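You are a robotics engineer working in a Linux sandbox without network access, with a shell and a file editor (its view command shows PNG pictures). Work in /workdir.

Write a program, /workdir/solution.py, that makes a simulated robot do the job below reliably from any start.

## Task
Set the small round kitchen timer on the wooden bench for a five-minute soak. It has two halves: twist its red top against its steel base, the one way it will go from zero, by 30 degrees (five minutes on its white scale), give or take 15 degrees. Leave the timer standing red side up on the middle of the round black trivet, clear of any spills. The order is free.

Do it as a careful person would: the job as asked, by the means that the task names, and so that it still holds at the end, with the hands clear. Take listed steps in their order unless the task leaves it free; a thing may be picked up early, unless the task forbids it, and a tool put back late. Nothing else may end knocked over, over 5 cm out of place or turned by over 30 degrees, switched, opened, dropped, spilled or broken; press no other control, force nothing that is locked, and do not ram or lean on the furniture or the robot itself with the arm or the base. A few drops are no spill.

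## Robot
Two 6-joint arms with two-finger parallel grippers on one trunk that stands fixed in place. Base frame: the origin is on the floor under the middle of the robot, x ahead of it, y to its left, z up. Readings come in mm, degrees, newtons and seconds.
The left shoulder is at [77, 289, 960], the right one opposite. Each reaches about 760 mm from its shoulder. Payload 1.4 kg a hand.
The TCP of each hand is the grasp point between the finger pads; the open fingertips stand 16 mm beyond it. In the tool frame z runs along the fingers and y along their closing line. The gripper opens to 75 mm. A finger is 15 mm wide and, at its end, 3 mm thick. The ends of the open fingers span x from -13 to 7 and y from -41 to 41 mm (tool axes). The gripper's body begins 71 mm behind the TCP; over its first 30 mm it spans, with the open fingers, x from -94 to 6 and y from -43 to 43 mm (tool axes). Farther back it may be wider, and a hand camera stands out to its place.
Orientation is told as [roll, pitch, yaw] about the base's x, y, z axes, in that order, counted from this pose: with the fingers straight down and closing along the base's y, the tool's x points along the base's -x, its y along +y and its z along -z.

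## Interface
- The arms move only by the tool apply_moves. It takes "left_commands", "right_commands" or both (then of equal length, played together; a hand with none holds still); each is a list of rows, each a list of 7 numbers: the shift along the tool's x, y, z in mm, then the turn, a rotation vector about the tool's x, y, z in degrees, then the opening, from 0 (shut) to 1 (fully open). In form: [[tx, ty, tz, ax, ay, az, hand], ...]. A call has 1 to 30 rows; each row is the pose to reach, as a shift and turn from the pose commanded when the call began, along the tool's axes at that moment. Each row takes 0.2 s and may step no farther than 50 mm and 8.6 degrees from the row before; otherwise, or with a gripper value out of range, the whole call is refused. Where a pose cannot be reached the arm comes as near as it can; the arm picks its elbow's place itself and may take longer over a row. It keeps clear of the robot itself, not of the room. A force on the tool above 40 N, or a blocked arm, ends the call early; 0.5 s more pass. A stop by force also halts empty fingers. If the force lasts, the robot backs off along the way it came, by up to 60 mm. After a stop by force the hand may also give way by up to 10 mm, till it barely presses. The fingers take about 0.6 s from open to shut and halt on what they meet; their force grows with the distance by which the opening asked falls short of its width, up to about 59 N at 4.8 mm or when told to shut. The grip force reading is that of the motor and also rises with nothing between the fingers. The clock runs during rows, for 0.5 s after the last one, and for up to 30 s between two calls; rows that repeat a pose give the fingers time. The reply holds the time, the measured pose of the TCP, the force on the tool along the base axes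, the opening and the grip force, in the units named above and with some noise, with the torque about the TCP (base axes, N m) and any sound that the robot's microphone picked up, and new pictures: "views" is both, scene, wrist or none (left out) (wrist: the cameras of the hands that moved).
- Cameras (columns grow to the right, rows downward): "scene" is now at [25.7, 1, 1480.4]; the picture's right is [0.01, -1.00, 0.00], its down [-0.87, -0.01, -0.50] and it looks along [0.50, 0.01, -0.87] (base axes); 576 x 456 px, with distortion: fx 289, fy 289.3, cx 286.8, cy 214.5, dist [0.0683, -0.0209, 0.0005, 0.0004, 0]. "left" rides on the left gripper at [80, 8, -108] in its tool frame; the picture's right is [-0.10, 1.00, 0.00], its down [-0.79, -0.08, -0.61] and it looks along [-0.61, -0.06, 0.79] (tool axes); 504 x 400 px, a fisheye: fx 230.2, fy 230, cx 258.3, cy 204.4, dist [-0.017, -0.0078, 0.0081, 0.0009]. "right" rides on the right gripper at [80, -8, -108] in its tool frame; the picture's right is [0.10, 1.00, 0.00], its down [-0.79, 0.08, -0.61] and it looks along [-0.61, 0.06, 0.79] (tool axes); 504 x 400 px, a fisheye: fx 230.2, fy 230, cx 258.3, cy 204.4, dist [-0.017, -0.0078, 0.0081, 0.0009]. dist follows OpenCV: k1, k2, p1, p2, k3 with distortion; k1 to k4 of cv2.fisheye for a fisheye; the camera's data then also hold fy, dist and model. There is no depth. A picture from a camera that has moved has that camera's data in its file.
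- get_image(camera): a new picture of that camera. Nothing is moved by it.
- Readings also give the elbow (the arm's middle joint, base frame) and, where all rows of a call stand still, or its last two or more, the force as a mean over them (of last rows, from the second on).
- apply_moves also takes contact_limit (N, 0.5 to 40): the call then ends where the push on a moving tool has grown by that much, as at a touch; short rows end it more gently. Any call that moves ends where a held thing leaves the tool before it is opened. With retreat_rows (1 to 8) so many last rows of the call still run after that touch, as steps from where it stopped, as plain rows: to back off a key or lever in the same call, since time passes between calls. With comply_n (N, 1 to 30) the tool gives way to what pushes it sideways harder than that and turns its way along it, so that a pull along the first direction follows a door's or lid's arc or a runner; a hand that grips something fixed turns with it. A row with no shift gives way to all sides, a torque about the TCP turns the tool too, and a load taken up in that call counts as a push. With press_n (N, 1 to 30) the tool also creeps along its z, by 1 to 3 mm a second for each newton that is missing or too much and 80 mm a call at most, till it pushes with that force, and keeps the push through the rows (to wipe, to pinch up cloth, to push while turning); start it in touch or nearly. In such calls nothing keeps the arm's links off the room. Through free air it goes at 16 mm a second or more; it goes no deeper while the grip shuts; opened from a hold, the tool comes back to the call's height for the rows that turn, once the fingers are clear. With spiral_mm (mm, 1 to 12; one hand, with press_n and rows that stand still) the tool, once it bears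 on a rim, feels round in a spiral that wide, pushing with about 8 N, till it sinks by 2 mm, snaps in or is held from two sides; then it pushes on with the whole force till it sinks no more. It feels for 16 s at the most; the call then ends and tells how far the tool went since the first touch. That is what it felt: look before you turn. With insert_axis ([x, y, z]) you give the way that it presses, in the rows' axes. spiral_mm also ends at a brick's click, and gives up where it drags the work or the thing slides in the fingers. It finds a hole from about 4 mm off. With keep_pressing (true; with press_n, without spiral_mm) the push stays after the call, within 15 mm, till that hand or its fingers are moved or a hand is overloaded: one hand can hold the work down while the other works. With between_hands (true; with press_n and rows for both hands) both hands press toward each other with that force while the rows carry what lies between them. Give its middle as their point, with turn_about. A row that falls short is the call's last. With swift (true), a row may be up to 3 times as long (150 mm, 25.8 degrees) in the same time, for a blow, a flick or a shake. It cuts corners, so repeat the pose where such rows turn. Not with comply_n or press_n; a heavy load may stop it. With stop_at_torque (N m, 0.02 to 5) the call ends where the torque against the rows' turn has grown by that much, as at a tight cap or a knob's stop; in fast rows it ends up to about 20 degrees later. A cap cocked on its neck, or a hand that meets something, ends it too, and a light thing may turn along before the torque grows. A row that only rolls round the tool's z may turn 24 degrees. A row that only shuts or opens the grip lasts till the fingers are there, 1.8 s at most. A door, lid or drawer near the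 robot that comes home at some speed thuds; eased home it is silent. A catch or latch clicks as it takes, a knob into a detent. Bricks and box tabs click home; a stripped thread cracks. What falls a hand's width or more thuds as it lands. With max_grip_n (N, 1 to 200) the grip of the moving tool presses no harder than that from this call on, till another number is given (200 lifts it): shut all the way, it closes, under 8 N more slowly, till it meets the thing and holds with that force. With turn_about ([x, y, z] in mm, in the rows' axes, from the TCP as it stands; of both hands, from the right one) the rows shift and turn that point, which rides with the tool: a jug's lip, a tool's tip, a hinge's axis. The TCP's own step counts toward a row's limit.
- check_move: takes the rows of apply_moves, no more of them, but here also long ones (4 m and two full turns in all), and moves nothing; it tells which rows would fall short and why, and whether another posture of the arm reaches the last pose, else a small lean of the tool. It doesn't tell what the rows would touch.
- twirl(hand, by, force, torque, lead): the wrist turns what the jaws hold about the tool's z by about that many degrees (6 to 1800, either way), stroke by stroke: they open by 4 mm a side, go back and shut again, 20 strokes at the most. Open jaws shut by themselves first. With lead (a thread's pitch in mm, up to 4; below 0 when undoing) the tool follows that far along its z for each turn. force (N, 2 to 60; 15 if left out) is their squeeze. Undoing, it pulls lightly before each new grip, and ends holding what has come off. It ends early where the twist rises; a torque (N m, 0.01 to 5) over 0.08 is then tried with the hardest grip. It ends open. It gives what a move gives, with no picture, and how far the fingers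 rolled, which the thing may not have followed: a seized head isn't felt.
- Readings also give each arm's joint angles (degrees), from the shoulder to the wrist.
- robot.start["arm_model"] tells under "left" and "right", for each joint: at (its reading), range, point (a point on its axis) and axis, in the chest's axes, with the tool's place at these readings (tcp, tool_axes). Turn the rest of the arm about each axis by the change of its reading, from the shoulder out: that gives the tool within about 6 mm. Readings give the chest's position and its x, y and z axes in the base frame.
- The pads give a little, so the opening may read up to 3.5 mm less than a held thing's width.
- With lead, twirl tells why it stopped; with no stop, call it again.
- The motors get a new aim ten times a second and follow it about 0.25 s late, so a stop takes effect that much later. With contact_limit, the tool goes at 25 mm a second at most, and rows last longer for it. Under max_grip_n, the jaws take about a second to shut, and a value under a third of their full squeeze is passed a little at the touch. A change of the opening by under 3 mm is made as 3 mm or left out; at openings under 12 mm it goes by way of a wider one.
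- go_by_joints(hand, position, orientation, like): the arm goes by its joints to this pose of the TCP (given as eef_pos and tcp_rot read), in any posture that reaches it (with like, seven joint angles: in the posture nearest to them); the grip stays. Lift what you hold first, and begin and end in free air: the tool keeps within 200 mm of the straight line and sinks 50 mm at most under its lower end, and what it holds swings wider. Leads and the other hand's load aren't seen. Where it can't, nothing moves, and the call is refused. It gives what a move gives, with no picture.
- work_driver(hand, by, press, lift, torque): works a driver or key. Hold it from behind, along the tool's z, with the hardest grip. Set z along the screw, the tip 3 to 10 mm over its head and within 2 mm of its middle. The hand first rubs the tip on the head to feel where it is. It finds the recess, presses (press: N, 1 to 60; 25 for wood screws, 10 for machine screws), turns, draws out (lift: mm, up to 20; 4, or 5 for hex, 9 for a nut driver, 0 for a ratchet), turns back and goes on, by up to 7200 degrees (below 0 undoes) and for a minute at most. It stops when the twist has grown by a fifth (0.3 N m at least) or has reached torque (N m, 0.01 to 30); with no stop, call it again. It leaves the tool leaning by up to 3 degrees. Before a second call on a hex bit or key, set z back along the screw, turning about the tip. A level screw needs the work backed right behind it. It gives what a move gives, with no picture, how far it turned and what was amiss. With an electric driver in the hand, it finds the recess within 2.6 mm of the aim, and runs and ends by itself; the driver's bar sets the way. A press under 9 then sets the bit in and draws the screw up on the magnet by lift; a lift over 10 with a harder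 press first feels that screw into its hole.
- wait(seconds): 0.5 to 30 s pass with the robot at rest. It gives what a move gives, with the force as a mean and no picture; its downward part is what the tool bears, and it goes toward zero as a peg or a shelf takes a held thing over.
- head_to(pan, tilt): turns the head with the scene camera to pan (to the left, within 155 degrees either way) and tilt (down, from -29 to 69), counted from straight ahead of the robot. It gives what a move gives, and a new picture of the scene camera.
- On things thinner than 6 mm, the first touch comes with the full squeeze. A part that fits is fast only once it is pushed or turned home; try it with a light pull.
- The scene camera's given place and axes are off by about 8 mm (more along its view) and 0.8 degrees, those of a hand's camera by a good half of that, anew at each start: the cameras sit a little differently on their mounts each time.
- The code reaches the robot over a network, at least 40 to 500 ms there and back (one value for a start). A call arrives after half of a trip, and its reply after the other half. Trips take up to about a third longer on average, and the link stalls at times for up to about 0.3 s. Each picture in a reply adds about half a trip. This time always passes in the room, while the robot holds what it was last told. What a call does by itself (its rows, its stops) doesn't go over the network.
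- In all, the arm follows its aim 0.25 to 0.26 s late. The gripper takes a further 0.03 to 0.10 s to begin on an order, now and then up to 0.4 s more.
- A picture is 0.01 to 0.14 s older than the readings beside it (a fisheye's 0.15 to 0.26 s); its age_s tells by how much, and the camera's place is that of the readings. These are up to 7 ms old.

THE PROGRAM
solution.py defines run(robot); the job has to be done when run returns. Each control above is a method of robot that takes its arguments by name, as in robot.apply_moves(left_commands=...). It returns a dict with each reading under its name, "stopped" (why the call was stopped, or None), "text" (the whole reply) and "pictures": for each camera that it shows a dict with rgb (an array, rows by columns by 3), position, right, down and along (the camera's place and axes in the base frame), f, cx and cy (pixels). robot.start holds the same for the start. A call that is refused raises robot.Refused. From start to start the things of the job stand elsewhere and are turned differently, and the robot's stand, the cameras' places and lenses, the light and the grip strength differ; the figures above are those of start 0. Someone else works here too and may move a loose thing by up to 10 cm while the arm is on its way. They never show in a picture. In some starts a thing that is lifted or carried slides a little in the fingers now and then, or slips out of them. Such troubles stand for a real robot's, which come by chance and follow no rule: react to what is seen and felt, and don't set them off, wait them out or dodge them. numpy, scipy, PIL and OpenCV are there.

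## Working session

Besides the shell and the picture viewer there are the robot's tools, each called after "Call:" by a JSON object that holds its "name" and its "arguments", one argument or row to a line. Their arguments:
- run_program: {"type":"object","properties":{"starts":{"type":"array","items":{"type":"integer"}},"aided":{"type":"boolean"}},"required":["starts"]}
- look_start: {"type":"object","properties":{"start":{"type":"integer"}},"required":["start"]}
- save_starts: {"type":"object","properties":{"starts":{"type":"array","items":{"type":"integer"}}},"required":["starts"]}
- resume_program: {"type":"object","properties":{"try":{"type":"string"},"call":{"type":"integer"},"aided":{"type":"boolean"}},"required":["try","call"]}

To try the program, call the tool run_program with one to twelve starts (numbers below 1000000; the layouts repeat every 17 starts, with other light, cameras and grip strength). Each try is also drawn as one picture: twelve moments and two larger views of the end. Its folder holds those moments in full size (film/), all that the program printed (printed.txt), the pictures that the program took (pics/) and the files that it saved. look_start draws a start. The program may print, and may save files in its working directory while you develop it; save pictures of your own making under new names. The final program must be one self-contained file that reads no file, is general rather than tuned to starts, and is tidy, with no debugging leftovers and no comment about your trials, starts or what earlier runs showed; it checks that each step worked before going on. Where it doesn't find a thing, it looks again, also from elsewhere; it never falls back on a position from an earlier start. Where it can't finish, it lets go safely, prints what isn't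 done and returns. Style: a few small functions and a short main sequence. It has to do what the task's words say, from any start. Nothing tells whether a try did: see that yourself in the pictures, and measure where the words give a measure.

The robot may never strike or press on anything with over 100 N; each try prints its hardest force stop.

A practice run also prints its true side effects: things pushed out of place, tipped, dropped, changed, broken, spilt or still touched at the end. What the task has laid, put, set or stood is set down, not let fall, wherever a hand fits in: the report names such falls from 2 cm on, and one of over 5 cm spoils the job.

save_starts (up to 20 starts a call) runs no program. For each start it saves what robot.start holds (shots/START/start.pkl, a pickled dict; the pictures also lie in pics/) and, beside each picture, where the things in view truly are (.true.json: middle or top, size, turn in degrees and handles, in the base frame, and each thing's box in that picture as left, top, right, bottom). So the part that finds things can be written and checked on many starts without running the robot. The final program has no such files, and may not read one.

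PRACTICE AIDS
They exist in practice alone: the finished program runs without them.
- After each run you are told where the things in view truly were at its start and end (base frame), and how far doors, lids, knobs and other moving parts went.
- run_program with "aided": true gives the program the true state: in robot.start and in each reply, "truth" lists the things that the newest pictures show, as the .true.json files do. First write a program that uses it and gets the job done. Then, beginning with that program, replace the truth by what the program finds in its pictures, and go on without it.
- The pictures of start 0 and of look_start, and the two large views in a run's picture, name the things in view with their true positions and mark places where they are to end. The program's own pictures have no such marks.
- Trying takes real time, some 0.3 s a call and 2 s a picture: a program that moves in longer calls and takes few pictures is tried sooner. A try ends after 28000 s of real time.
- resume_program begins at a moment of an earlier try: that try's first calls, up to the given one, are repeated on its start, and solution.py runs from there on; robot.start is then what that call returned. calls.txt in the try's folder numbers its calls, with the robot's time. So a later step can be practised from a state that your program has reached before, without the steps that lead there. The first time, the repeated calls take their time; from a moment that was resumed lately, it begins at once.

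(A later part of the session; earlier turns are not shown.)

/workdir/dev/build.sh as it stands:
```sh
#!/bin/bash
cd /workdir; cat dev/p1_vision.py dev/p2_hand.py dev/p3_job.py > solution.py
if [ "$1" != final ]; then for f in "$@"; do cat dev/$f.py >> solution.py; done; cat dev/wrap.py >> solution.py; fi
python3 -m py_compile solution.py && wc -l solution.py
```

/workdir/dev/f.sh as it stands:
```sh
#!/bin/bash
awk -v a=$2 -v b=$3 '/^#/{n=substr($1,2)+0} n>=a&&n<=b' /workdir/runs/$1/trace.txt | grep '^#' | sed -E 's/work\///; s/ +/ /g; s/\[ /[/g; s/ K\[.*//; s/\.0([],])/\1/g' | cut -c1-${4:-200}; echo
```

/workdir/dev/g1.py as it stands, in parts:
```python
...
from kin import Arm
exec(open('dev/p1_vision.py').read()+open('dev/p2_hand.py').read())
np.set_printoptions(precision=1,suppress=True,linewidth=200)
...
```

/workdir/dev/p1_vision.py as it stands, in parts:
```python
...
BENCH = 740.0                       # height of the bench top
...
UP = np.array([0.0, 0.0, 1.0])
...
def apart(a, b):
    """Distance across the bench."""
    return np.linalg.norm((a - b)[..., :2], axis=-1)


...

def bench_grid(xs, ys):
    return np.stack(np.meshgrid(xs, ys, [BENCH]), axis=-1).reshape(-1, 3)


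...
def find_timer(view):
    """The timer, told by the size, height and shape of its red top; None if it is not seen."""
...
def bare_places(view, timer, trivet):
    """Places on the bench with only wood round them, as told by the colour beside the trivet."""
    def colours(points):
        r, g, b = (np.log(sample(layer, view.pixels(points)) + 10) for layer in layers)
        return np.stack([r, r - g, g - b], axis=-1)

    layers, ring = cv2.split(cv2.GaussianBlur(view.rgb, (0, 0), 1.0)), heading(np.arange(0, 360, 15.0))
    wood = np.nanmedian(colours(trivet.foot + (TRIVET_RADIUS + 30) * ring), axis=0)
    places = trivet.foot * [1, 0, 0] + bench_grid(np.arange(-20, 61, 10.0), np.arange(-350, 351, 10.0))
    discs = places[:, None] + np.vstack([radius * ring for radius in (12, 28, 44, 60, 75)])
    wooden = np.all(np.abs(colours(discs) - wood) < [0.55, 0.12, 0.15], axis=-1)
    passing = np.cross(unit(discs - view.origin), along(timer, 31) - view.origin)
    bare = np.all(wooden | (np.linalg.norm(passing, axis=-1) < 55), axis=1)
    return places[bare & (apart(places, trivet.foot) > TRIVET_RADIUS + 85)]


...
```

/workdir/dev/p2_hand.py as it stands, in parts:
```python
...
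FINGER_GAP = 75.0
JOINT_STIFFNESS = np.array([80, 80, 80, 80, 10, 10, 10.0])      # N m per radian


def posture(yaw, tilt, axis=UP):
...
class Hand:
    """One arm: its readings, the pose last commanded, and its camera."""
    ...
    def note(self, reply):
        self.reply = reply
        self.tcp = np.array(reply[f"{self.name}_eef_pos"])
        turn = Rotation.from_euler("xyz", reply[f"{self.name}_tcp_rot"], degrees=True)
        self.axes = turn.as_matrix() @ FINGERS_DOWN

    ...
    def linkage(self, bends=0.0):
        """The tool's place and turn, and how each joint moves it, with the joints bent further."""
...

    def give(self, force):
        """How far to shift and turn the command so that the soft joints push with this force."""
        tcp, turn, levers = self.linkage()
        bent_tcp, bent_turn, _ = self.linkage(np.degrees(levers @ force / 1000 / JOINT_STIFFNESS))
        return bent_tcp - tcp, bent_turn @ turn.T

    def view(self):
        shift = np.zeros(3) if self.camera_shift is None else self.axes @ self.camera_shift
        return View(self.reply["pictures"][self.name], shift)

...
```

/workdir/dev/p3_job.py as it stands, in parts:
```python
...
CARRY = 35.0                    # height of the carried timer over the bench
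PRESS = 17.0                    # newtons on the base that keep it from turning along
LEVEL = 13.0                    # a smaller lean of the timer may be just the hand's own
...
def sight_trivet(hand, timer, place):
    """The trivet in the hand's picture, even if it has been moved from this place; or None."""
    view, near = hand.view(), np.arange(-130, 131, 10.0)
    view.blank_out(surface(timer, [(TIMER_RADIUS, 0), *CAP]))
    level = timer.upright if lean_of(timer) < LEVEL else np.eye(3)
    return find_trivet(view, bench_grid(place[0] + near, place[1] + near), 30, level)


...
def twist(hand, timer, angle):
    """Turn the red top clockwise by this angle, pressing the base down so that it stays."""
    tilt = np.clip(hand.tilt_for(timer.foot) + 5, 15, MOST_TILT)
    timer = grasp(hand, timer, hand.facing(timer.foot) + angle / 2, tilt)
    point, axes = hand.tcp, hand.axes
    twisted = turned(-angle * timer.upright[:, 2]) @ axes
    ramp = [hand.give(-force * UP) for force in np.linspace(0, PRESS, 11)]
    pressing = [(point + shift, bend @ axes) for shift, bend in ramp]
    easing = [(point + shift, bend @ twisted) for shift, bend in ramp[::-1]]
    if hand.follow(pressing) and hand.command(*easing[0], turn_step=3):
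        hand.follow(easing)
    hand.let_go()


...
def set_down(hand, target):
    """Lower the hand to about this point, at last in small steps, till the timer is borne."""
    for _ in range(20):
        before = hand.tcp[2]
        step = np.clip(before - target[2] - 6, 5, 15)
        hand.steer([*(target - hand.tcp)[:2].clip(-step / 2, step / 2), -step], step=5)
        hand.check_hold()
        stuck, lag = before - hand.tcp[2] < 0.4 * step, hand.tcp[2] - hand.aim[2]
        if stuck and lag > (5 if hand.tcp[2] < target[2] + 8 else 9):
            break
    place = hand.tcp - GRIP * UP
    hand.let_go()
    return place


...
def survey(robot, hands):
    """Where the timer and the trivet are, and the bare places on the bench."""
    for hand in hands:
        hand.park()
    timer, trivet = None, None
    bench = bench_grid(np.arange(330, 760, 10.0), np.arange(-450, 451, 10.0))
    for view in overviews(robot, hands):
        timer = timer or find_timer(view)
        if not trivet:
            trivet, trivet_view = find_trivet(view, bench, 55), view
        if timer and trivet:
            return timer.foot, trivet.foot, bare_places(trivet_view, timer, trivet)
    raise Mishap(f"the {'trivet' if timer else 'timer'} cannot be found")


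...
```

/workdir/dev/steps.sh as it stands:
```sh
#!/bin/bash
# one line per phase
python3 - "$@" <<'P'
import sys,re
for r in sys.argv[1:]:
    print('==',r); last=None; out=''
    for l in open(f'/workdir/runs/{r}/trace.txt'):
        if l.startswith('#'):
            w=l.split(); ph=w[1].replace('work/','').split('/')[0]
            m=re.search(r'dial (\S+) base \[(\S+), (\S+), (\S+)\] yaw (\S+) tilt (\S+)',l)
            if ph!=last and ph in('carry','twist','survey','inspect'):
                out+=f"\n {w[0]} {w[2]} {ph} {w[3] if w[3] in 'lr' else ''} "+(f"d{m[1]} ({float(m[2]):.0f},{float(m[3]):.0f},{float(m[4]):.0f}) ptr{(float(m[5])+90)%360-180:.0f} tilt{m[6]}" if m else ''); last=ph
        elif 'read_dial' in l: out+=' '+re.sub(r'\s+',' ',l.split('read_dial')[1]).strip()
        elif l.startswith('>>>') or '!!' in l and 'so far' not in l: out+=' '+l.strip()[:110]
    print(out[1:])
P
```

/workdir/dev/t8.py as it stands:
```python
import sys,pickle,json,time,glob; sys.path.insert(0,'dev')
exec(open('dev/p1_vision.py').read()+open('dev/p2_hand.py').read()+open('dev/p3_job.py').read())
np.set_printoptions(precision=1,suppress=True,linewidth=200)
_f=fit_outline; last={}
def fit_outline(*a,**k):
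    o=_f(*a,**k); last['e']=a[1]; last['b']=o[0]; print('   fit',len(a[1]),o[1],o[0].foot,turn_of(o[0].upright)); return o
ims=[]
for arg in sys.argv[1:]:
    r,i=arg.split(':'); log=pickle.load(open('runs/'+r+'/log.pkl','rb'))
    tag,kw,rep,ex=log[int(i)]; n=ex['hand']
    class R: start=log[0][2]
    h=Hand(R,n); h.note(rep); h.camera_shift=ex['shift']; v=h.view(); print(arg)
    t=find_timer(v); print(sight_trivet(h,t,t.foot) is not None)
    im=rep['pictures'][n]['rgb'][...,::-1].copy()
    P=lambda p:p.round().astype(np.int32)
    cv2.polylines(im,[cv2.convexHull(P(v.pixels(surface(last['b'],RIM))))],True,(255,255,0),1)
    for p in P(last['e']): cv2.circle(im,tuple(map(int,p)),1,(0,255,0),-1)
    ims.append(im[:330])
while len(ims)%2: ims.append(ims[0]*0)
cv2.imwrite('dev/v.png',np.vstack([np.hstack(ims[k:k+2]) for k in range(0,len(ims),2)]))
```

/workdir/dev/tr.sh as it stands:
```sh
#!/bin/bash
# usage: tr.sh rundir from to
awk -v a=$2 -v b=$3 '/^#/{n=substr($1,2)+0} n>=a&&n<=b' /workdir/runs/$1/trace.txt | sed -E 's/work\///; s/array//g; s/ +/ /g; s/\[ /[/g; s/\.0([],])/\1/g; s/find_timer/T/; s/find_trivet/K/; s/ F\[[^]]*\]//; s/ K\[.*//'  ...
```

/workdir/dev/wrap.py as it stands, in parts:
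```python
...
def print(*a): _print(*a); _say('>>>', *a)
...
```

```bash
cd /workdir; python3 - <<'E'
s=open('dev/p2_hand.py').read()
a=s.index("    def give("); b=s.index("    def view(")
s=s[:a]+'''    def give(self, force):
        """The shifts and turns of the command by which the soft joints build up this force."""
        tcp, turn, levers = self.linkage()
        bends = np.degrees(levers @ force / 1000 / JOINT_STIFFNESS)
        bends *= min(1, MOST_BEND / np.abs(bends).max())
        bent = (self.linkage(share * bends) for share in np.linspace(0, 1, 11))
        return [(bent_tcp - tcp, bent_turn @ turn.T) for bent_tcp, bent_turn, _ in bent]

'''+s[b:]
s=s.replace("# N m per radian\n","# N m per radian\nMOST_BEND = 8.0                                 # a joint that gives more counts as blocked\n")
open('dev/p2_hand.py','w').write(s)
s=open('dev/p3_job.py').read()
s=s.replace("ramp = [hand.give(-force * UP) for force in np.linspace(0, PRESS, 11)]","ramp = hand.give(-PRESS * UP)")
open('dev/p3_job.py','w').write(s)
E
sed -i 's/_n\b/_tw/g' dev/left.py; cat dev/left.py; dev/build.sh left
```

```text
# ======== development: the left hand does everything, two twists at most
def nearest(hands, place): return hands[0]
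class _Stop(Exception): pass
_twist, _tw, _run0 = twist, [0], run
def twist(*a):
    _twist(*a); _tw[0] += 1
    if _tw[0] >= 2: inspect(a[0], a[1].foot); raise _Stop
def run(robot):
    try: _run0(robot)
    except _Stop: pass
709 solution.py
```

Call:
{"name": "run_program", "arguments": {
  "starts": [14,6,20,5],
  "aided": true
}}

```text
start 14: the program ran to its end; ended at 87 s after 50 calls; force stops 0; side effects: none; picture: runs/015_start14/film.png
truly, at the start (base frame, mm): dial middle [589.0, 265.0, 788.0], turned to 0.0 degrees (shut 0.0, open 355.0); kitchen timer middle [589.0, 265.0, 757.0], turned 105.0 degrees; trivet top [543.0, -51.0, 758.0], turned 22.0 degrees; trivet middle [543.0, -51.0, 749.0], turned 22.0 degrees
truly, at the end (base frame, mm): dial middle [541.0, -56.0, 806.0], turned to 32.1 degrees (shut 0.0, open 355.0); kitchen timer middle [541.0, -56.0, 775.0], turned 154.0 degrees; trivet top [543.0, -51.0, 758.0], turned 22.0 degrees
truly, parts that move: dial turns from 0 (shut) to 355 (open) degrees: 0 at the start, 0 to 33.9 on the way, 32.1 at the end; kitchen scale tare button slides from 0 (shut) to 2 (open) mm: -0 at the start, -0 to -0 on the way, -0 at the end
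The timer is set to five minutes and stands on the middle of the trivet.

start 6: the program ran to its end; ended at 95 s after 51 calls; force stops 0; side effects: none; picture: runs/015_start6/film.png
truly, at the start (base frame, mm): dial middle [469.0, 175.0, 788.0], turned to 0.0 degrees (shut 0.0, open 355.0); kitchen timer middle [469.0, 175.0, 757.0], turned -49.0 degrees; trivet top [527.0, -54.0, 758.0], turned 178.0 degrees; trivet middle [527.0, -54.0, 749.0], turned 178.0 degrees
truly, at the end (base frame, mm): dial middle [529.0, -59.0, 806.0], turned to 30.4 degrees (shut 0.0, open 355.0); kitchen timer middle [529.0, -59.0, 775.0], turned -121.0 degrees; trivet top [527.0, -54.0, 758.0], turned 178.0 degrees
truly, parts that move: dial turns from 0 (shut) to 355 (open) degrees: 0 at the start, 0 to 32.2 on the way, 30.4 at the end
The timer is set to five minutes and stands on the middle of the trivet.

start 20: the program ran to its end; ended at 113 s after 66 calls; force stops 0; side effects: none; picture: runs/015_start20/film.png
truly, at the start (base frame, mm): dial middle [610.0, 210.0, 788.0], turned to 0.0 degrees (shut 0.0, open 355.0); kitchen timer middle [610.0, 210.0, 757.0], turned 65.0 degrees; trivet top [535.0, -89.0, 758.0], turned 126.0 degrees; trivet middle [535.0, -89.0, 749.0], turned 126.0 degrees; measuring jug middle [780.0, 210.0, 812.0], turned -90.0 degrees
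truly, at the end (base frame, mm): dial middle [537.0, -97.0, 806.0], turned to 31.2 degrees (shut 0.0, open 355.0); kitchen timer middle [537.0, -97.0, 775.0], turned 164.0 degrees; trivet top [535.0, -89.0, 758.0], turned 126.0 degrees; trivet middle [535.0, -89.0, 749.0], turned 126.0 degrees
truly, parts that move: dial turns from 0 (shut) to 355 (open) degrees: 0 at the start, 0 to 33.1 on the way, 31.2 at the end; kitchen scale tare button slides from 0 (shut) to 2 (open) mm: -0 at the start, -0 to -0 on the way, -0 at the end
The timer is set to five minutes and stands on the middle of the trivet.

start 5: the program ran to its end; ended at 164 s after 78 calls; force stops 0; side effects: none; picture: runs/015_start5/film.png
truly, at the start (base frame, mm): dial middle [558.0, 174.0, 788.0], turned to 0.0 degrees (shut 0.0, open 355.0); kitchen timer middle [558.0, 174.0, 757.0], turned -170.0 degrees; trivet top [494.0, -147.0, 758.0], turned 130.0 degrees; trivet middle [494.0, -147.0, 749.0], turned 130.0 degrees
truly, at the end (base frame, mm): dial middle [498.0, -157.0, 806.0], turned to 34.2 degrees (shut 0.0, open 355.0); kitchen timer middle [498.0, -157.0, 775.0], turned -159.0 degrees; trivet top [494.0, -147.0, 758.0], turned 130.0 degrees; trivet middle [494.0, -147.0, 749.0], turned 130.0 degrees
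truly, parts that move: dial turns from 0 (shut) to 355 (open) degrees: 0 at the start, 0 to 35.6 on the way, 34.2 at the end
Trouble: the trivet is not where it was seen
The timer is set to five minutes and stands on the middle of the trivet.
```

```bash
cd /workdir; dev/steps.sh $(ls runs | grep ^015) | cut -c1-220 | head -60; for r in runs/015*; do echo $r; grep -B1 -E "^#[0-9]+ (work/)?twist/twist t" $r/trace.txt | grep '^#' | sed -E 's/work\///; s/ +/ /g; s/\[ /[/g; s/ K\[.*//; s/\.0([],])/\1/g' | cut -c1-190 | head -4; done
```

```text
== 015_start14
 #1 t1.4 survey l d0.0 (589,265,757) ptr15 tilt0
 #4 t9.3 inspect l d0.0 (589,265,757) ptr15 tilt0 None None None
 #8 t20.1 carry l d0.0 (589,265,757) ptr15 tilt0
 #30 t49.4 inspect l d0.3 (541,-54,775) ptr65 tilt0 None None [63.2 -0.1]
 #33 t57.0 twist l d0.3 (541,-54,775) ptr65 tilt0 !! stopped in row 12 (left hand): the arm was blocked; the commanded pose is now the measured one
 #43 t73.8 inspect l d33.3 (541,-56,775) ptr64 tilt0 None None [61.6 31. ]
 #46 t79.5 survey l d32.8 (541,-56,775) ptr64 tilt0 >>> The timer is set to five minutes and stands on the middle of the trivet.
== 015_start20
 #1 t2.2 survey l d0.0 (610,210,757) ptr-25 tilt0
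 #4 t10.0 inspect l d0.0 (610,210,757) ptr-25 tilt0 None None None
 #8 t19.2 carry l d0.0 (610,210,757) ptr-25 tilt0
 #29 t49.9 inspect l d0.0 (541,-96,775) ptr24 tilt0 None None None
 #32 t56.3 carry l d0.0 (541,-96,775) ptr24 tilt0
 #52 t84.3 inspect l d0.0 (539,-96,775) ptr76 tilt0 [79.8 0.2]
 #53 t86.1 twist l d0.0 (539,-96,775) ptr76 tilt0
 #64 t106.8 inspect l d31.7 (537,-97,775) ptr74 tilt0 [77.3 30.3]
 #65 t111.4 survey l d31.3 (537,-97,775) ptr74 tilt0 >>> The timer is set to five minutes and stands on the middle of the trivet.
== 015_start5
 #1 t2.0 survey l d0.0 (558,174,757) ptr100 tilt0
 #4 t11.2 inspect l d0.0 (558,174,757) ptr100 tilt0 None None [101.5 0.8]
 #8 t24.5 carry l d0.0 (558,174,757) ptr100 tilt0 >>> Trouble: the trivet is not where it was seen
 #36 t75.2 survey l d0.0 (563,171,757) ptr99 tilt0
 #38 t80.8 inspect l d0.0 (563,171,757) ptr99 tilt0 None None [100.8 0.5]
 #42 t93.7 carry l d0.0 (563,171,757) ptr99 tilt0
 #64 t131.0 inspect l d0.0 (499,-155,775) ptr112 tilt0 [112.2 -1.5]
 #65 t133.2 twist l d0.0 (499,-155,775) ptr112 tilt0
 #76 t156.8 inspect l d34.9 (498,-157,775) ptr111 tilt0 [112.4 35. ]
 #77 t162.1 survey l d34.4 (498,-157,775) ptr111 tilt0 >>> The timer is set to five minutes and stands on the middle of the trivet.
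== 015_start6
 #1 t2.5 survey l d0.0 (469,175,757) ptr-139 tilt0
 #4 t10.6 inspect l d0.0 (469,175,757) ptr-139 tilt0 None [-138.7 0.3]
 #7 t18.2 carry l d0.0 (469,175,757) ptr-139 tilt0
 #34 t61.6 inspect l d0.0 (530,-59,775) ptr150 tilt0 [150.6 1.4]
 #35 t63.6 twist l d0.0 (530,-59,775) ptr150 tilt0
 #46 t85.2 inspect l d31.3 (529,-59,775) ptr149 tilt0 [150. 31.6]
 #47 t86.4 survey l d31.2 (529,-59,775) ptr149 tilt0 >>> The timer is set to five minutes and stands on the middle of the trivet.
runs/015_start14
#37 twist/grasp/set_opening t62.7 l p[540. -47.9 804.5] r[-3.3 -36.4 -17.2] lag[3. -0.9 9.1] F[1.1 0. 2.4] w60.5 dial 0.4 base [540, -55, 775] yaw 154.0 tilt 0
#38 twist/twist t65.5 l p[538.3 -45.4 801.3] r[-2.7 -35.8 -17.5] lag[55. -37.8 75.7] F[-0.8 0.9 13.9] w60.5 dial 0.4 base [540, -55, 775] yaw 154.0 tilt 0
#39 twist/twist t69.0 l p[540.7 -46.7 806.6] r[-5.7 -38.5 -49.7] lag[57.4 -39.1 81. ] F[0.6 -1.3 0.6] w60.5 stopped in row 12 (left hand): the arm was blocked; the commanded pose is now the 
runs/015_start20
#57 twist/grasp/set_opening t92.7 l p[533.3 -104.4 819.4] r[-6.5 -44.3 -19. ] lag[1.7 -0.9 8. ] F[-1.5 0.8 2.1] w60.9 dial 0.1 base [539, -97, 775] yaw 165.0 tilt 0
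#58 twist/twist t95.6 l p[531.6 -103.6 815.4] r[-6.4 -43.6 -19.3] lag[43.5 -37.4 72.1] F[1.2 -0.6 9.7] w60.9 dial 0.0 base [538, -97, 775] yaw 165.0 tilt 0
#59 twist/twist t98.6 l p[530.4 -100. 815.4] r[-4.2 -45. -54.8] lag[42.3 -33.8 72.1] F[-5. 2.9 10.1] w60.6 dial 33.1 base [538, -97, 776] yaw 165.0 tilt 1
#60 twist/twist t101.5 l p[531.5 -102.1 820.1] r[-4.6 -45.8 -54.2] lag[-1.8 2.3 0.7] F[2.4 0.6 0.8] w60.6 dial 32.5 base [538, -97, 776] yaw 164.0 tilt 1
runs/015_start5
#69 twist/grasp/set_opening t141.2 l p[493.5 -162.3 820.8] r[-4.2 -47.4 -25.9] lag[2.5 -1.5 9. ] F[-1.4 1.1 1.7] w60.8 dial 0.0 base [498, -156, 775] yaw -159.0 tilt 0
#70 twist/twist t144.3 l p[491.4 -162. 817.4] r[-4. -46.8 -26.3] lag[37.2 -41. 73.4] F[5.7 -6.4 8.2] w60.8 dial 0.0 base [498, -156, 775] yaw -159.0 tilt 0
#71 twist/twist t147.6 l p[493.4 -157. 817.8] r[-3.2 -48.1 -62.8] lag[39.2 -36. 73.8] F[-2.8 1.9 9.5] w60.8 dial 34.6 base [497, -156, 775] yaw -160.0 tilt 1
#72 twist/twist t150.7 l p[495.4 -159.4 822.5] r[-4.1 -48.9 -61.5] lag[1.9 2.9 1.7] F[-8.3 7.3 -0.6] w60.8 dial 35.6 base [498, -157, 776] yaw -158.0 tilt 1
runs/015_start6
#39 twist/grasp/set_opening t70.8 l p[531.6 -57.1 810.2] r[-1. -36.8 -20.3] lag[2.3 0.6 8. ] F[-3.9 2.8 1.3] w60.5 dial -0.0 base [530, -59, 775] yaw -120.0 tilt 0
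#40 twist/twist t73.7 l p[528.5 -55.3 807.1] r[-0.7 -36. -20.6] lag[52.7 -39. 76.1] F[1.8 0. 12.7] w60.5 dial 0.0 base [529, -59, 775] yaw -120.0 tilt 0
#41 twist/twist t76.7 l p[529.3 -53.4 806.7] r[-2.5 -36.3 -52. ] lag[53.5 -37.1 75.7] F[0.6 -0.6 11.9] w60.5 dial 32.2 base [529, -59, 775] yaw -121.0 tilt 0
#42 twist/twist t79.7 l p[532. -55.9 810.4] r[-2.4 -37.1 -51.9] lag[0.4 1.2 0.2] F[7.8 -4.9 0.4] w60.5 dial 32.0 base [529, -59, 775] yaw -121.0 tilt 0
```

```bash
cd /workdir; sed -i 's/^MOST_BEND = 8.0/MOST_BEND = 7.0/' dev/p2_hand.py; sed -i 's/^PRESS = 17.0/PRESS = 15.0/' dev/p3_job.py; dev/tr.sh 015_start5 17 27 300; dev/tr.sh 015_start5 52 62 300;  dev/tr.sh 015_start6 19 32 300
```

```text
#17 carry/travel t40.8 l p[516.7 49.2 841.8] r[-0.7 -53.5 -41.3] lag[-10.4 6.6 -10.7] w60.8 dial 0.0 base [521, 52, 797] yaw -166.0 tilt 2
#18 carry/travel t42.8 l p[510.3 -17.3 835.8] r[-0.4 -54.3 -38.7] lag[-8.1 7.6 -9.7] w60.8 dial 0.0 base [515, -14, 790] yaw -163.0 tilt 1
#19 carry/travel t44.6 l p[499.8 -84.9 834.5] r[-0.6 -55. -36.6] lag[-5.7 6.2 -10.3] w60.8 dial 0.0 base [506, -81, 788] yaw -161.0 tilt 1
#20 carry/travel t46.9 l p[486.5 -148.7 835.7] r[1.2 -54.8 -35.6] lag[-5.8 6.2 -9.9] w60.8 dial 0.0 base [493, -143, 788] yaw -159.0 tilt 3 | T (([487.4, -149.7, 782. ]), ([-0.9, -1.3])) | K None
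#21 carry/travel t49.0 l p[498.6 -86.6 824. ] r[0.5 -53.8 -36.6] lag[-7.1 3.3 -21.5] w60.8 dial -0.0 base [502, -83, 776] yaw -160.0 tilt 2
#22 carry/travel t51.0 l p[511.3 -17.9 832.6] r[-0.1 -54.2 -38.7] lag[-9.1 4.1 -24.5] w60.8 dial 0.0 base [515, -16, 786] yaw -163.0 tilt 2
#23 carry/travel t52.9 l p[525.9 45.6 838.4] r[-0.9 -55.1 -40.8] lag[-9.8 3.4 -21.5] w60.8 dial 0.0 base [529, 45, 793] yaw -166.0 tilt 0
#24 carry/travel t54.8 l p[542.4 110.6 838.1] r[0.3 -55.9 -44.4] lag[-7.4 2.7 -18.8] w60.8 dial 0.0 base [546, 108, 793] yaw -168.0 tilt 1
#25 carry/travel t57.1 l p[551.9 175. 838.6] r[0.2 -55.7 -46.6] lag[-8.9 1.4 -15.5] w60.8 dial 0.0 base [556, 171, 794] yaw -170.0 tilt 1
#26 carry/set_down t59.0 l p[553.2 176. 830.7] r[0.1 -55.7 -46.6] lag[-9.1 1.1 -8.4] w60.8 dial 0.0 base [557, 172, 787] yaw -170.0 tilt 1
#27 carry/set_down t60.7 l p[556.3 176.1 818.4] r[0.7 -56.1 -47.1] lag[-6.2 0.9 -5.7] w60.8 dial 0.0 base [561, 172, 775] yaw -170.0 tilt 1


#52 carry/travel t112.0 l p[512.3 -19.7 835.8] r[-0.8 -54. -38.9] lag[-8.4 6.9 -11.7] w60.8 dial 0.0 base [516, -15, 790] yaw -164.0 tilt 2
#53 carry/travel t113.9 l p[502. -84.1 837.3] r[-0.4 -55. -36.7] lag[-5.3 7.1 -9.9] w60.8 dial 0.0 base [507, -80, 791] yaw -161.0 tilt 2
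#54 carry/travel t116.2 l p[486.2 -148.5 835.6] r[0.5 -54.9 -35.3] lag[-5.7 7.4 -9.3] w60.6 dial 0.0 base [492, -142, 788] yaw -159.0 tilt 2 | T (([485.8, -148.6, 781.8]), ([-1.1, -0.9])) | K (([490.1, -157.8, 748.7]), ([-3. , 0.5]))
#55 carry/centre_over/travel t117.9 l p[491.9 -156. 836.5] r[0.6 -55. -35.3] lag[-4.6 7.4 -9.8] w60.6 dial 0.0 base [498, -150, 789] yaw -159.0 tilt 3 | T (([492.5, -157.4, 782.8]), ([-1.3, -1.3])) | K (([489.8, -158.3, 748.6]), ([-3.2, 0.4]))
#56 carry/set_down t119.7 l p[490.9 -157.2 831. ] r[0.6 -54.9 -35.4] lag[-3.2 5.1 -5.1] w60.6 dial 0.0 base [497, -151, 784] yaw -159.0 tilt 3
#57 carry/set_down t120.9 l p[489. -155. 824.8] r[0.7 -54.8 -35.4] lag[-3.7 5.1 -6.3] w60.6 dial 0.0 base [495, -148, 777] yaw -159.0 tilt 3
#58 carry/set_down t122.3 l p[489.6 -156. 823.8] r[0.4 -55.3 -35.2] lag[-3.6 4.1 -2.3] w60.6 dial 0.0 base [496, -150, 776] yaw -159.0 tilt 2
#59 carry/set_down t123.5 l p[492. -157.9 823.4] r[0.2 -56.3 -34.9] lag[-1. 1.2 2.3] w60.6 dial 0.0 base [499, -152, 776] yaw -159.0 tilt 3
#60 carry/set_down t124.8 l p[492.9 -159.6 823.8] r[-0.3 -57.8 -34.3] lag[2.4 -3. 7.7] w60.6 dial -0.0 base [501, -155, 777] yaw -159.0 tilt 3
#61 carry/set_down/let_go t125.9 l p[493.1 -159.6 824.1] r[-0.4 -57.8 -34.3] lag[0.2 0. 0.3] w60.6 dial -0.0 base [501, -155, 777] yaw -159.0 tilt 3
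#62 set_down/let_go/set_opening t127.2 l p[493.2 -159.5 824.1] r[-0.4 -57.9 -34.3] lag[0.3 0.1 0.3] w74.7 dial 0.0 base [499, -155, 775] yaw -158.0 tilt 0


#19 carry/lift t38.9 l p[458.6 180.6 822.9] r[2.4 -48.4 9.8] lag[-9.5 5.2 -14.5] w60.8 dial 0.8 base [455, 181, 792] yaw -49.0 tilt 3
#20 carry/travel t40.8 l p[478.1 122.8 828.2] r[-0.3 -49. -5.5] lag[-9.1 6.1 -9.1] w60.8 dial 0.8 base [475, 122, 798] yaw -66.0 tilt 2
#21 carry/travel t42.5 l p[497.4 63.8 821.6] r[-0.9 -49.2 -23.7] lag[-8.4 6.7 -10.2] w60.8 dial 0.8 base [495, 64, 791] yaw -85.0 tilt 2
#22 carry/travel t44.3 l p[518.1 4.9 823.7] r[-1.3 -50.6 -41.1] lag[-6.2 7.2 -9.1] w60.8 dial 0.8 base [516, 5, 792] yaw -102.0 tilt 1
#23 carry/travel t46.5 l p[536. -53.5 822.5] r[-1.3 -51.4 -58.9] lag[-5.1 7.9 -9.1] w60.8 dial 0.8 base [534, -54, 789] yaw -120.0 tilt 2 | T (([536.6, -56.2, 769.8]), ([-0.2, 0.3])) | K (([526.6, -54.8, 734.9]), ([0.4, 2.5]))
#24 carry/centre_over/travel t48.1 l p[527.2 -52.5 813.3] r[-2. -50.6 -58.7] lag[-5.6 7.7 -18. ] w60.8 dial 0.8 base [525, -53, 779] yaw -120.0 tilt 2 | T (([526.9, -54.1, 760.3]), ([0.3, 0.9])) | K (([527.2, -54.2, 735.4]), ([0.6, 2.5]))
#25 carry/set_down t49.6 l p[527.7 -52.8 813.1] r[-1.8 -50.8 -58.9] lag[-6.4 7.8 -13.2] w60.8 dial 0.8 base [526, -53, 780] yaw -120.0 tilt 2
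#26 carry/set_down t50.7 l p[529.1 -53.7 814. ] r[-1.5 -51.2 -59.1] lag[-5.8 7. -7.3] w60.8 dial 0.8 base [527, -54, 781] yaw -120.0 tilt 2
#27 carry/set_down t51.9 l p[530.8 -54.6 811.4] r[-1.1 -51.7 -59.4] lag[-3.6 5.3 -4.9] w60.8 dial 0.8 base [529, -56, 778] yaw -120.0 tilt 2
#28 carry/set_down t53.1 l p[530.1 -54.4 808.9] r[-0.9 -52.1 -59.7] lag[-2. 3.8 -2.4] w60.8 dial 0.5 base [529, -56, 776] yaw -121.0 tilt 2
#29 carry/set_down t54.3 l p[530.6 -55.9 808.7] r[-0.2 -53. -60.4] lag[0.1 0.8 2.4] w60.8 dial -0.0 base [530, -57, 777] yaw -121.0 tilt 3
#30 carry/set_down t55.5 l p[531.7 -56.4 809. ] r[0.3 -53.9 -60.9] lag[3.2 -2.2 7.7] w60.8 dial -0.0 base [531, -59, 777] yaw -121.0 tilt 4
#31 carry/set_down/let_go t56.5 l p[532. -56.5 809.3] r[0.3 -54. -60.8] lag[0.3 -0.1 0.3] w60.8 dial -0.0 base [531, -59, 777] yaw -121.0 tilt 4
#32 set_down/let_go/set_opening t57.6 l p[532.2 -56.1 809.3] r[0.3 -54. -60.7] lag[0.5 0.3 0.3] w74.8 dial 0.0 base [530, -59, 775] yaw -120.0 tilt 0
```

```bash
cd /workdir; sed -i 's/lag > (5 if hand.tcp\[2\] < target\[2\] + 8 else 9)/lag > (2 if hand.tcp[2] < target[2] + 6 else 9)/' dev/p3_job.py; python3 dev/t8.py 015_start5:20 015_start5:54 015_start20:20 015_start14:19 2>&1 | grep -v "fit .. .\{1,2\} \[ *1[0-9][0-9][0-9]"
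```

```text
015_start5:20
   fit 86 76 [ 487.4 -149.7  782. ] [-0.9 -1.3  0. ]
   fit 28 19 [ 514.  -180.7  745.9] [0.4 3.5 0. ]
   fit 28 19 [ 513.1 -178.7  746.8] [0.7 4.5 0. ]
   fit 26 20 [ 512.1 -174.9  747.4] [0.4 4.9 0. ]
   fit 24 20 [ 512.4 -175.5  747.2] [0.3 4.7 0. ]
False
015_start5:54
   fit 87 76 [ 485.8 -148.6  781.8] [-1.1 -0.9  0. ]
   fit 64 41 [ 489.9 -157.8  748.5] [-3.2  0.2  0. ]
   fit 57 44 [ 490.1 -157.8  748.7] [-3.   0.5  0. ]
   fit 53 44 [ 490.  -157.8  748.7] [-3.   0.5  0. ]
   fit 53 44 [ 489.9 -157.9  748.5] [-3.1  0.1  0. ]
True
015_start20:20
   fit 70 50 [ 533.5 -100.9  780.3] [-1.   0.1  0. ]
   fit 47 43 [ 530.7 -105.4  745.5] [-5.4 -0.6 -0. ]
   fit 48 43 [ 530.5 -105.3  745.3] [-5.4 -0.9 -0. ]
   fit 48 44 [ 530.6 -105.3  745.4] [-5.4 -0.8 -0. ]
   fit 48 43 [ 530.6 -105.4  745.4] [-5.4 -0.8 -0. ]
True
015_start14:19
   fit 87 71 [555.4 -57.6 774. ] [-4.4 -0.2  0. ]
   fit 24 19 [539.  -46.7 727.5] [-0.9  3.5  0.1]
   fit 43 36 [539.2 -46.7 727.6] [-0.9  3.6  0.1]
   fit 40 37 [539.2 -46.7 727.6] [-0.8  3.6  0.1]
   fit 40 37 [539.3 -46.7 727.6] [-0.9  3.6  0.1]
True
```

View /workdir/dev/v.png

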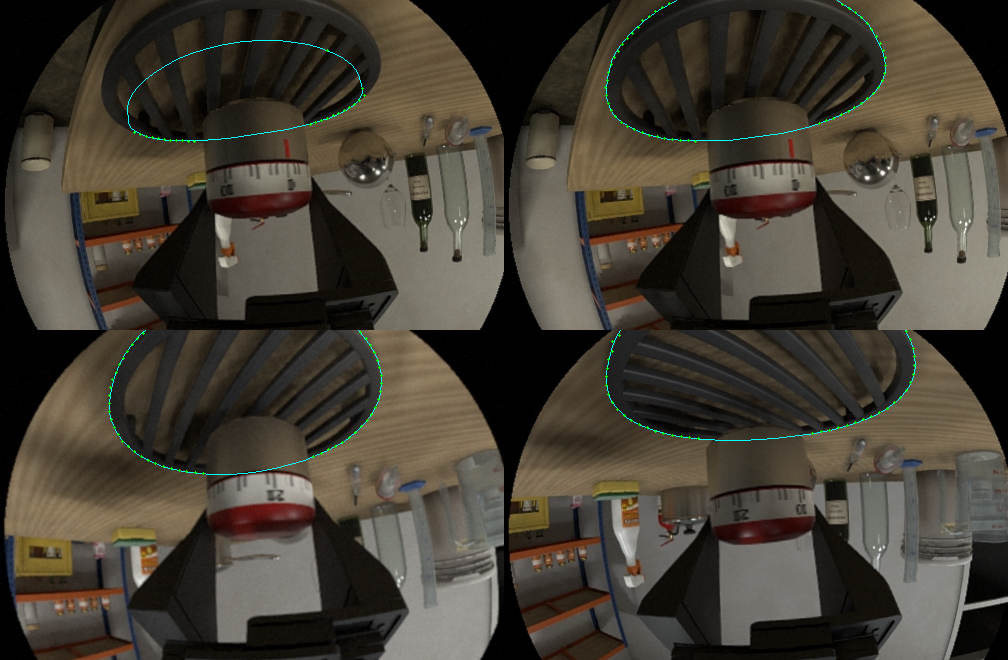

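```bash
cd /workdir; nproc; cat > dev/ev.py <<'E'
import sys,pickle,glob,time,os
os.environ['OMP_NUM_THREADS']='1'; os.environ['OPENBLAS_NUM_THREADS']='1'
exec(open('dev/p1_vision.py').read()+open('dev/p2_hand.py').read()+open('dev/p3_job.py').read())
np.set_printoptions(precision=1,suppress=True,linewidth=200)
from multiprocessing import Pool
_f=fit_outline; last={}
def fit_outline(*a,**k):
    o=_f(*a,**k); last['n']=o[1]; return o
def one(r):
    log=pickle.load(open(r+'/log.pkl','rb')); out=[]; K=None; seen=0
    class R: start=log[0][2]
    H={n:Hand(R,n) for n in('left','right')}
    for i,(tag,kw,rep,ex) in enumerate(log):
        tr={o['name']:o for o in rep.get('truth') or [] if 'centre' in o}
        if 'trivet' in tr: K=np.array(tr['trivet']['centre'])
        n=ex.get('hand')
        if n not in rep.get('pictures',{}) or 'kitchen timer' not in tr or 'grasp' in tag or 'park' in tag or K is None: continue
        T=np.array(tr['kitchen timer']['centre'])
        if apart(T,K)>70 or tr['kitchen timer']['tilt']>12: continue
        seen+=1
        if seen>10: break
        h=H[n]; h.note(rep); h.camera_shift=ex['shift']
        t=find_timer(h.view())
        if t is None: out.append((r[5:],i,'no timer')); continue
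        t0=time.time(); k=sight_trivet(h,t,K+np.random.default_rng(i).uniform(-40,40,3)); dt=time.time()-t0
        if k is None: out.append((r[5:],i,'no trivet')); continue
        miss=k.upright.T@(t.foot-k.foot); true=T-[0,0,17]-(K-[0,0,9])
        out.append((r[5:],i,miss-true,last['n'],dt))
    return out
runs=[r for g in sys.argv[1:] for r in sorted(glob.glob('runs/'+g))]
with Pool(4) as p: res=sum(p.map(one,runs),[])
ok=[x for x in res if len(x)>3]
print([x for x in res if len(x)==3]); e=np.array([x[2] for x in ok]); a=np.array([x[3] for x in ok])
print(len(ok),'mean',e.mean(0),'sd',e.std(0),'max',abs(e).max(0),'agree',np.sort(a)[:12],'dt %.2f'%np.mean([x[4] for x in ok]))
for x in sorted(ok,key=lambda x:-np.linalg.norm(x[2]))[:6]: print(x[:4])
E
time python3 dev/ev.py '009*' '01[0-5]*'
python3 - <<'E'
s=open('dev/p1_vision.py').read()
s=s.replace('''def bench_grid(xs, ys):
    return np.stack(np.meshgrid(xs, ys, [BENCH]), axis=-1).reshape(-1, 3)''','''def grid(xs, ys, zs):
    return np.stack(np.meshgrid(xs, ys, zs), axis=-1).reshape(-1, 3)''')
s=s.replace("bench_grid(np.arange(-20, 61, 10.0), np.arange(-350, 351, 10.0))","grid(range(-20, 61, 10), range(-350, 351, 10), BENCH)")
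open('dev/p1_vision.py','w').write(s)
s=open('dev/p3_job.py').read()
s=s.replace("np.arange(-130, 131, 10.0)","range(-130, 131, 10)").replace("bench_grid(place[0] + near, place[1] + near)","[*place[:2], BENCH] + grid(near, near, range(-16, 17, 8))")
s=s.replace("bench_grid(np.arange(330, 760, 10.0), np.arange(-450, 451, 10.0))","grid(range(330, 760, 10), range(-450, 451, 10), BENCH)")
open('dev/p3_job.py','w').write(s)
E
time python3 dev/ev.py '009*' '01[0-5]*'
```

```text
2
[('010_start4', 71, 'no trivet'), ('011_start27', 29, 'no trivet'), ('012_start14', 22, 'no trivet'), ('012_start20', 21, 'no trivet'), ('012_start20', 56, 'no trivet'), ('012_start20', 93, 'no trivet'), ('012_start20', 129, 'no trivet'), ('012_start20', 166, 'no trivet'), ('012_start20', 199, 'no trivet'), ('015_start5', 20, 'no trivet')]
197 mean [0.1 0.1 3.2] sd [3.4 2.9 2.3] max [34.1 33.5 22.2] agree [31 31 32 32 33 33 33 34 34 34 34 34] dt 0.09
('012_start20', 165, array([-34.1,  33.5,  22.2]), np.int64(34))
('012_start20', 55, array([-10.8,   4.1,  14.8]), np.int64(43))
('012_start20', 20, array([-7.7,  7. , 14.4]), np.int64(41))
('010_start4', 99, array([-8.5, -5.7, 10.7]), np.int64(37))
('015_start5', 54, array([-3.1,  9.9,  5. ]), np.int64(34))
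('010_start4', 98, array([-3.7, -0.8, 10.7]), np.int64(52))
[('010_start4', 71, 'no trivet'), ('012_start20', 93, 'no trivet'), ('012_start20', 166, 'no trivet')]
204 mean [ 0.4 -0.3  2.9] sd [2.4 1.6 1.6] max [ 9.   6.8 10.9] agree [31 31 32 32 32 33 33 33 33 34 34 36] dt 0.19
('010_start4', 99, array([-8.6, -5.7, 10.9]), np.int64(38))
('011_start27', 29, array([-3.6, -6.8,  9.3]), np.int64(37))
('010_start4', 98, array([-3.7, -0.8, 10.7]), np.int64(52))
('009_start6', 77, array([-9. , -4.7,  4.1]), np.int64(34))
('011_start23', 51, array([-4.7,  4.1,  8.4]), np.int64(42))
('009_start5', 67, array([-5.3, -5.9,  6.6]), np.int64(33))
real	0m11.188s
user	0m18.005s
sys	0m2.814s

real	0m15.505s
user	0m28.084s
sys	0m1.920s
```

```bash
cd /workdir; python3 dev/t8.py 010_start4:71 012_start20:93 010_start4:99 011_start27:29 009_start6:77 009_start5:67 2>&1 | grep -v "fit .. .\{1,2\} \[ *1[0-9][0-9][0-9]"
```

```text
010_start4:71
   fit 66 19 [345.8 138.8 745.7] [5.9 3.5 0. ]
   fit 90 90 [465.1  31.6 763.4] [ 3.4 -1.   0. ]
   fit 44 28 [435.7  -0.2 734. ] [ 4.3  1.3 -0.1]
   fit 44 26 [435.9  -0.2 733.6] [ 4.7  1.3 -0.1]
   fit 43 27 [435.8  -0.8 733.8] [ 5.   0.9 -0.1]
   fit 42 29 [435.7  -1.3 733.6] [ 5.7  0.4 -0. ]
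False
012_start20:93
   fit 69 47 [ 545.5 -109.7  790.8] [-3.2 -1.4  0. ]
   fit 46 28 [ 639.8 -181.8  740. ] [ 4.5 -5.7 -0.2]
   fit 39 26 [ 639.8 -179.8  740.7] [ 4.1 -5.4 -0.2]
   fit 38 27 [ 644.8 -183.   739.9] [ 5.  -4.9 -0.3]
   fit 28 27 [ 646.6 -186.9  737.9] [ 5.9 -5.7 -0.3]
False
010_start4:99
   fit 82 78 [436.1  -5.2 792.4] [3.5 1.9 0. ]
   fit 70 32 [437.7  -0.7 736.2] [4.1 1.8 0. ]
   fit 69 24 [438.3  -1.  734.4] [-1.4  2.8 -0.1]
   fit 67 28 [438.1  -1.3 734.9] [-2.2  2.3 -0.1]
   fit 60 39 [437.5  -1.8 734.4] [-0.8  1.9 -0.1]
True
011_start27:29
   fit 83 44 [310.1  30.3 739.4] [-13.4   2.5   0. ]
   fit 90 88 [446.1 -68.9 764.6] [ 4.4 -2.5  0. ]
   fit 58 28 [453.7 -70.2 736.7] [ 4.9 -0.5 -0.1]
   fit 59 28 [453.9 -69.9 737.9] [ 5.   1.  -0.1]
   fit 56 27 [453.8 -70.1 737.2] [ 5.   0.2 -0.1]
   fit 52 35 [453.5 -70.3 737.4] [ 5.2  0.  -0.1]
True
009_start6:77
   fit 90 90 [530.3 -38.8 759.4] [ 3.3 -0.8  0. ]
   fit 70 36 [531.4 -45.1 733.9] [ 6.1  0.4 -0.1]
   fit 66 35 [531.7 -45.3 733.6] [ 6.3  0.2 -0. ]
   fit 59 37 [531.5 -45.3 733.3] [ 6.3 -0.1 -0. ]
   fit 56 37 [531.3 -45.3 734.2] [ 6.5  0.5 -0.1]
True
009_start5:67
   fit 78 6 [ 403.7 -152.6  808.9] [4.5 1.7 0. ]
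   fit 90 87 [ 496.4 -151.   758.2] [ 1.5 -0.7  0. ]
   fit 72 37 [ 501.9 -147.3  731.1] [ 1.2 -1.2  0. ]
   fit 65 37 [ 498.5 -149.8  734. ] [-1.2 -2.7  0.1]
   fit 60 39 [ 498.9 -149.6  733.2] [-0.5 -3.   0. ]
   fit 56 43 [ 498.7 -149.8  733.7] [-1. -3.  0.]
True
```

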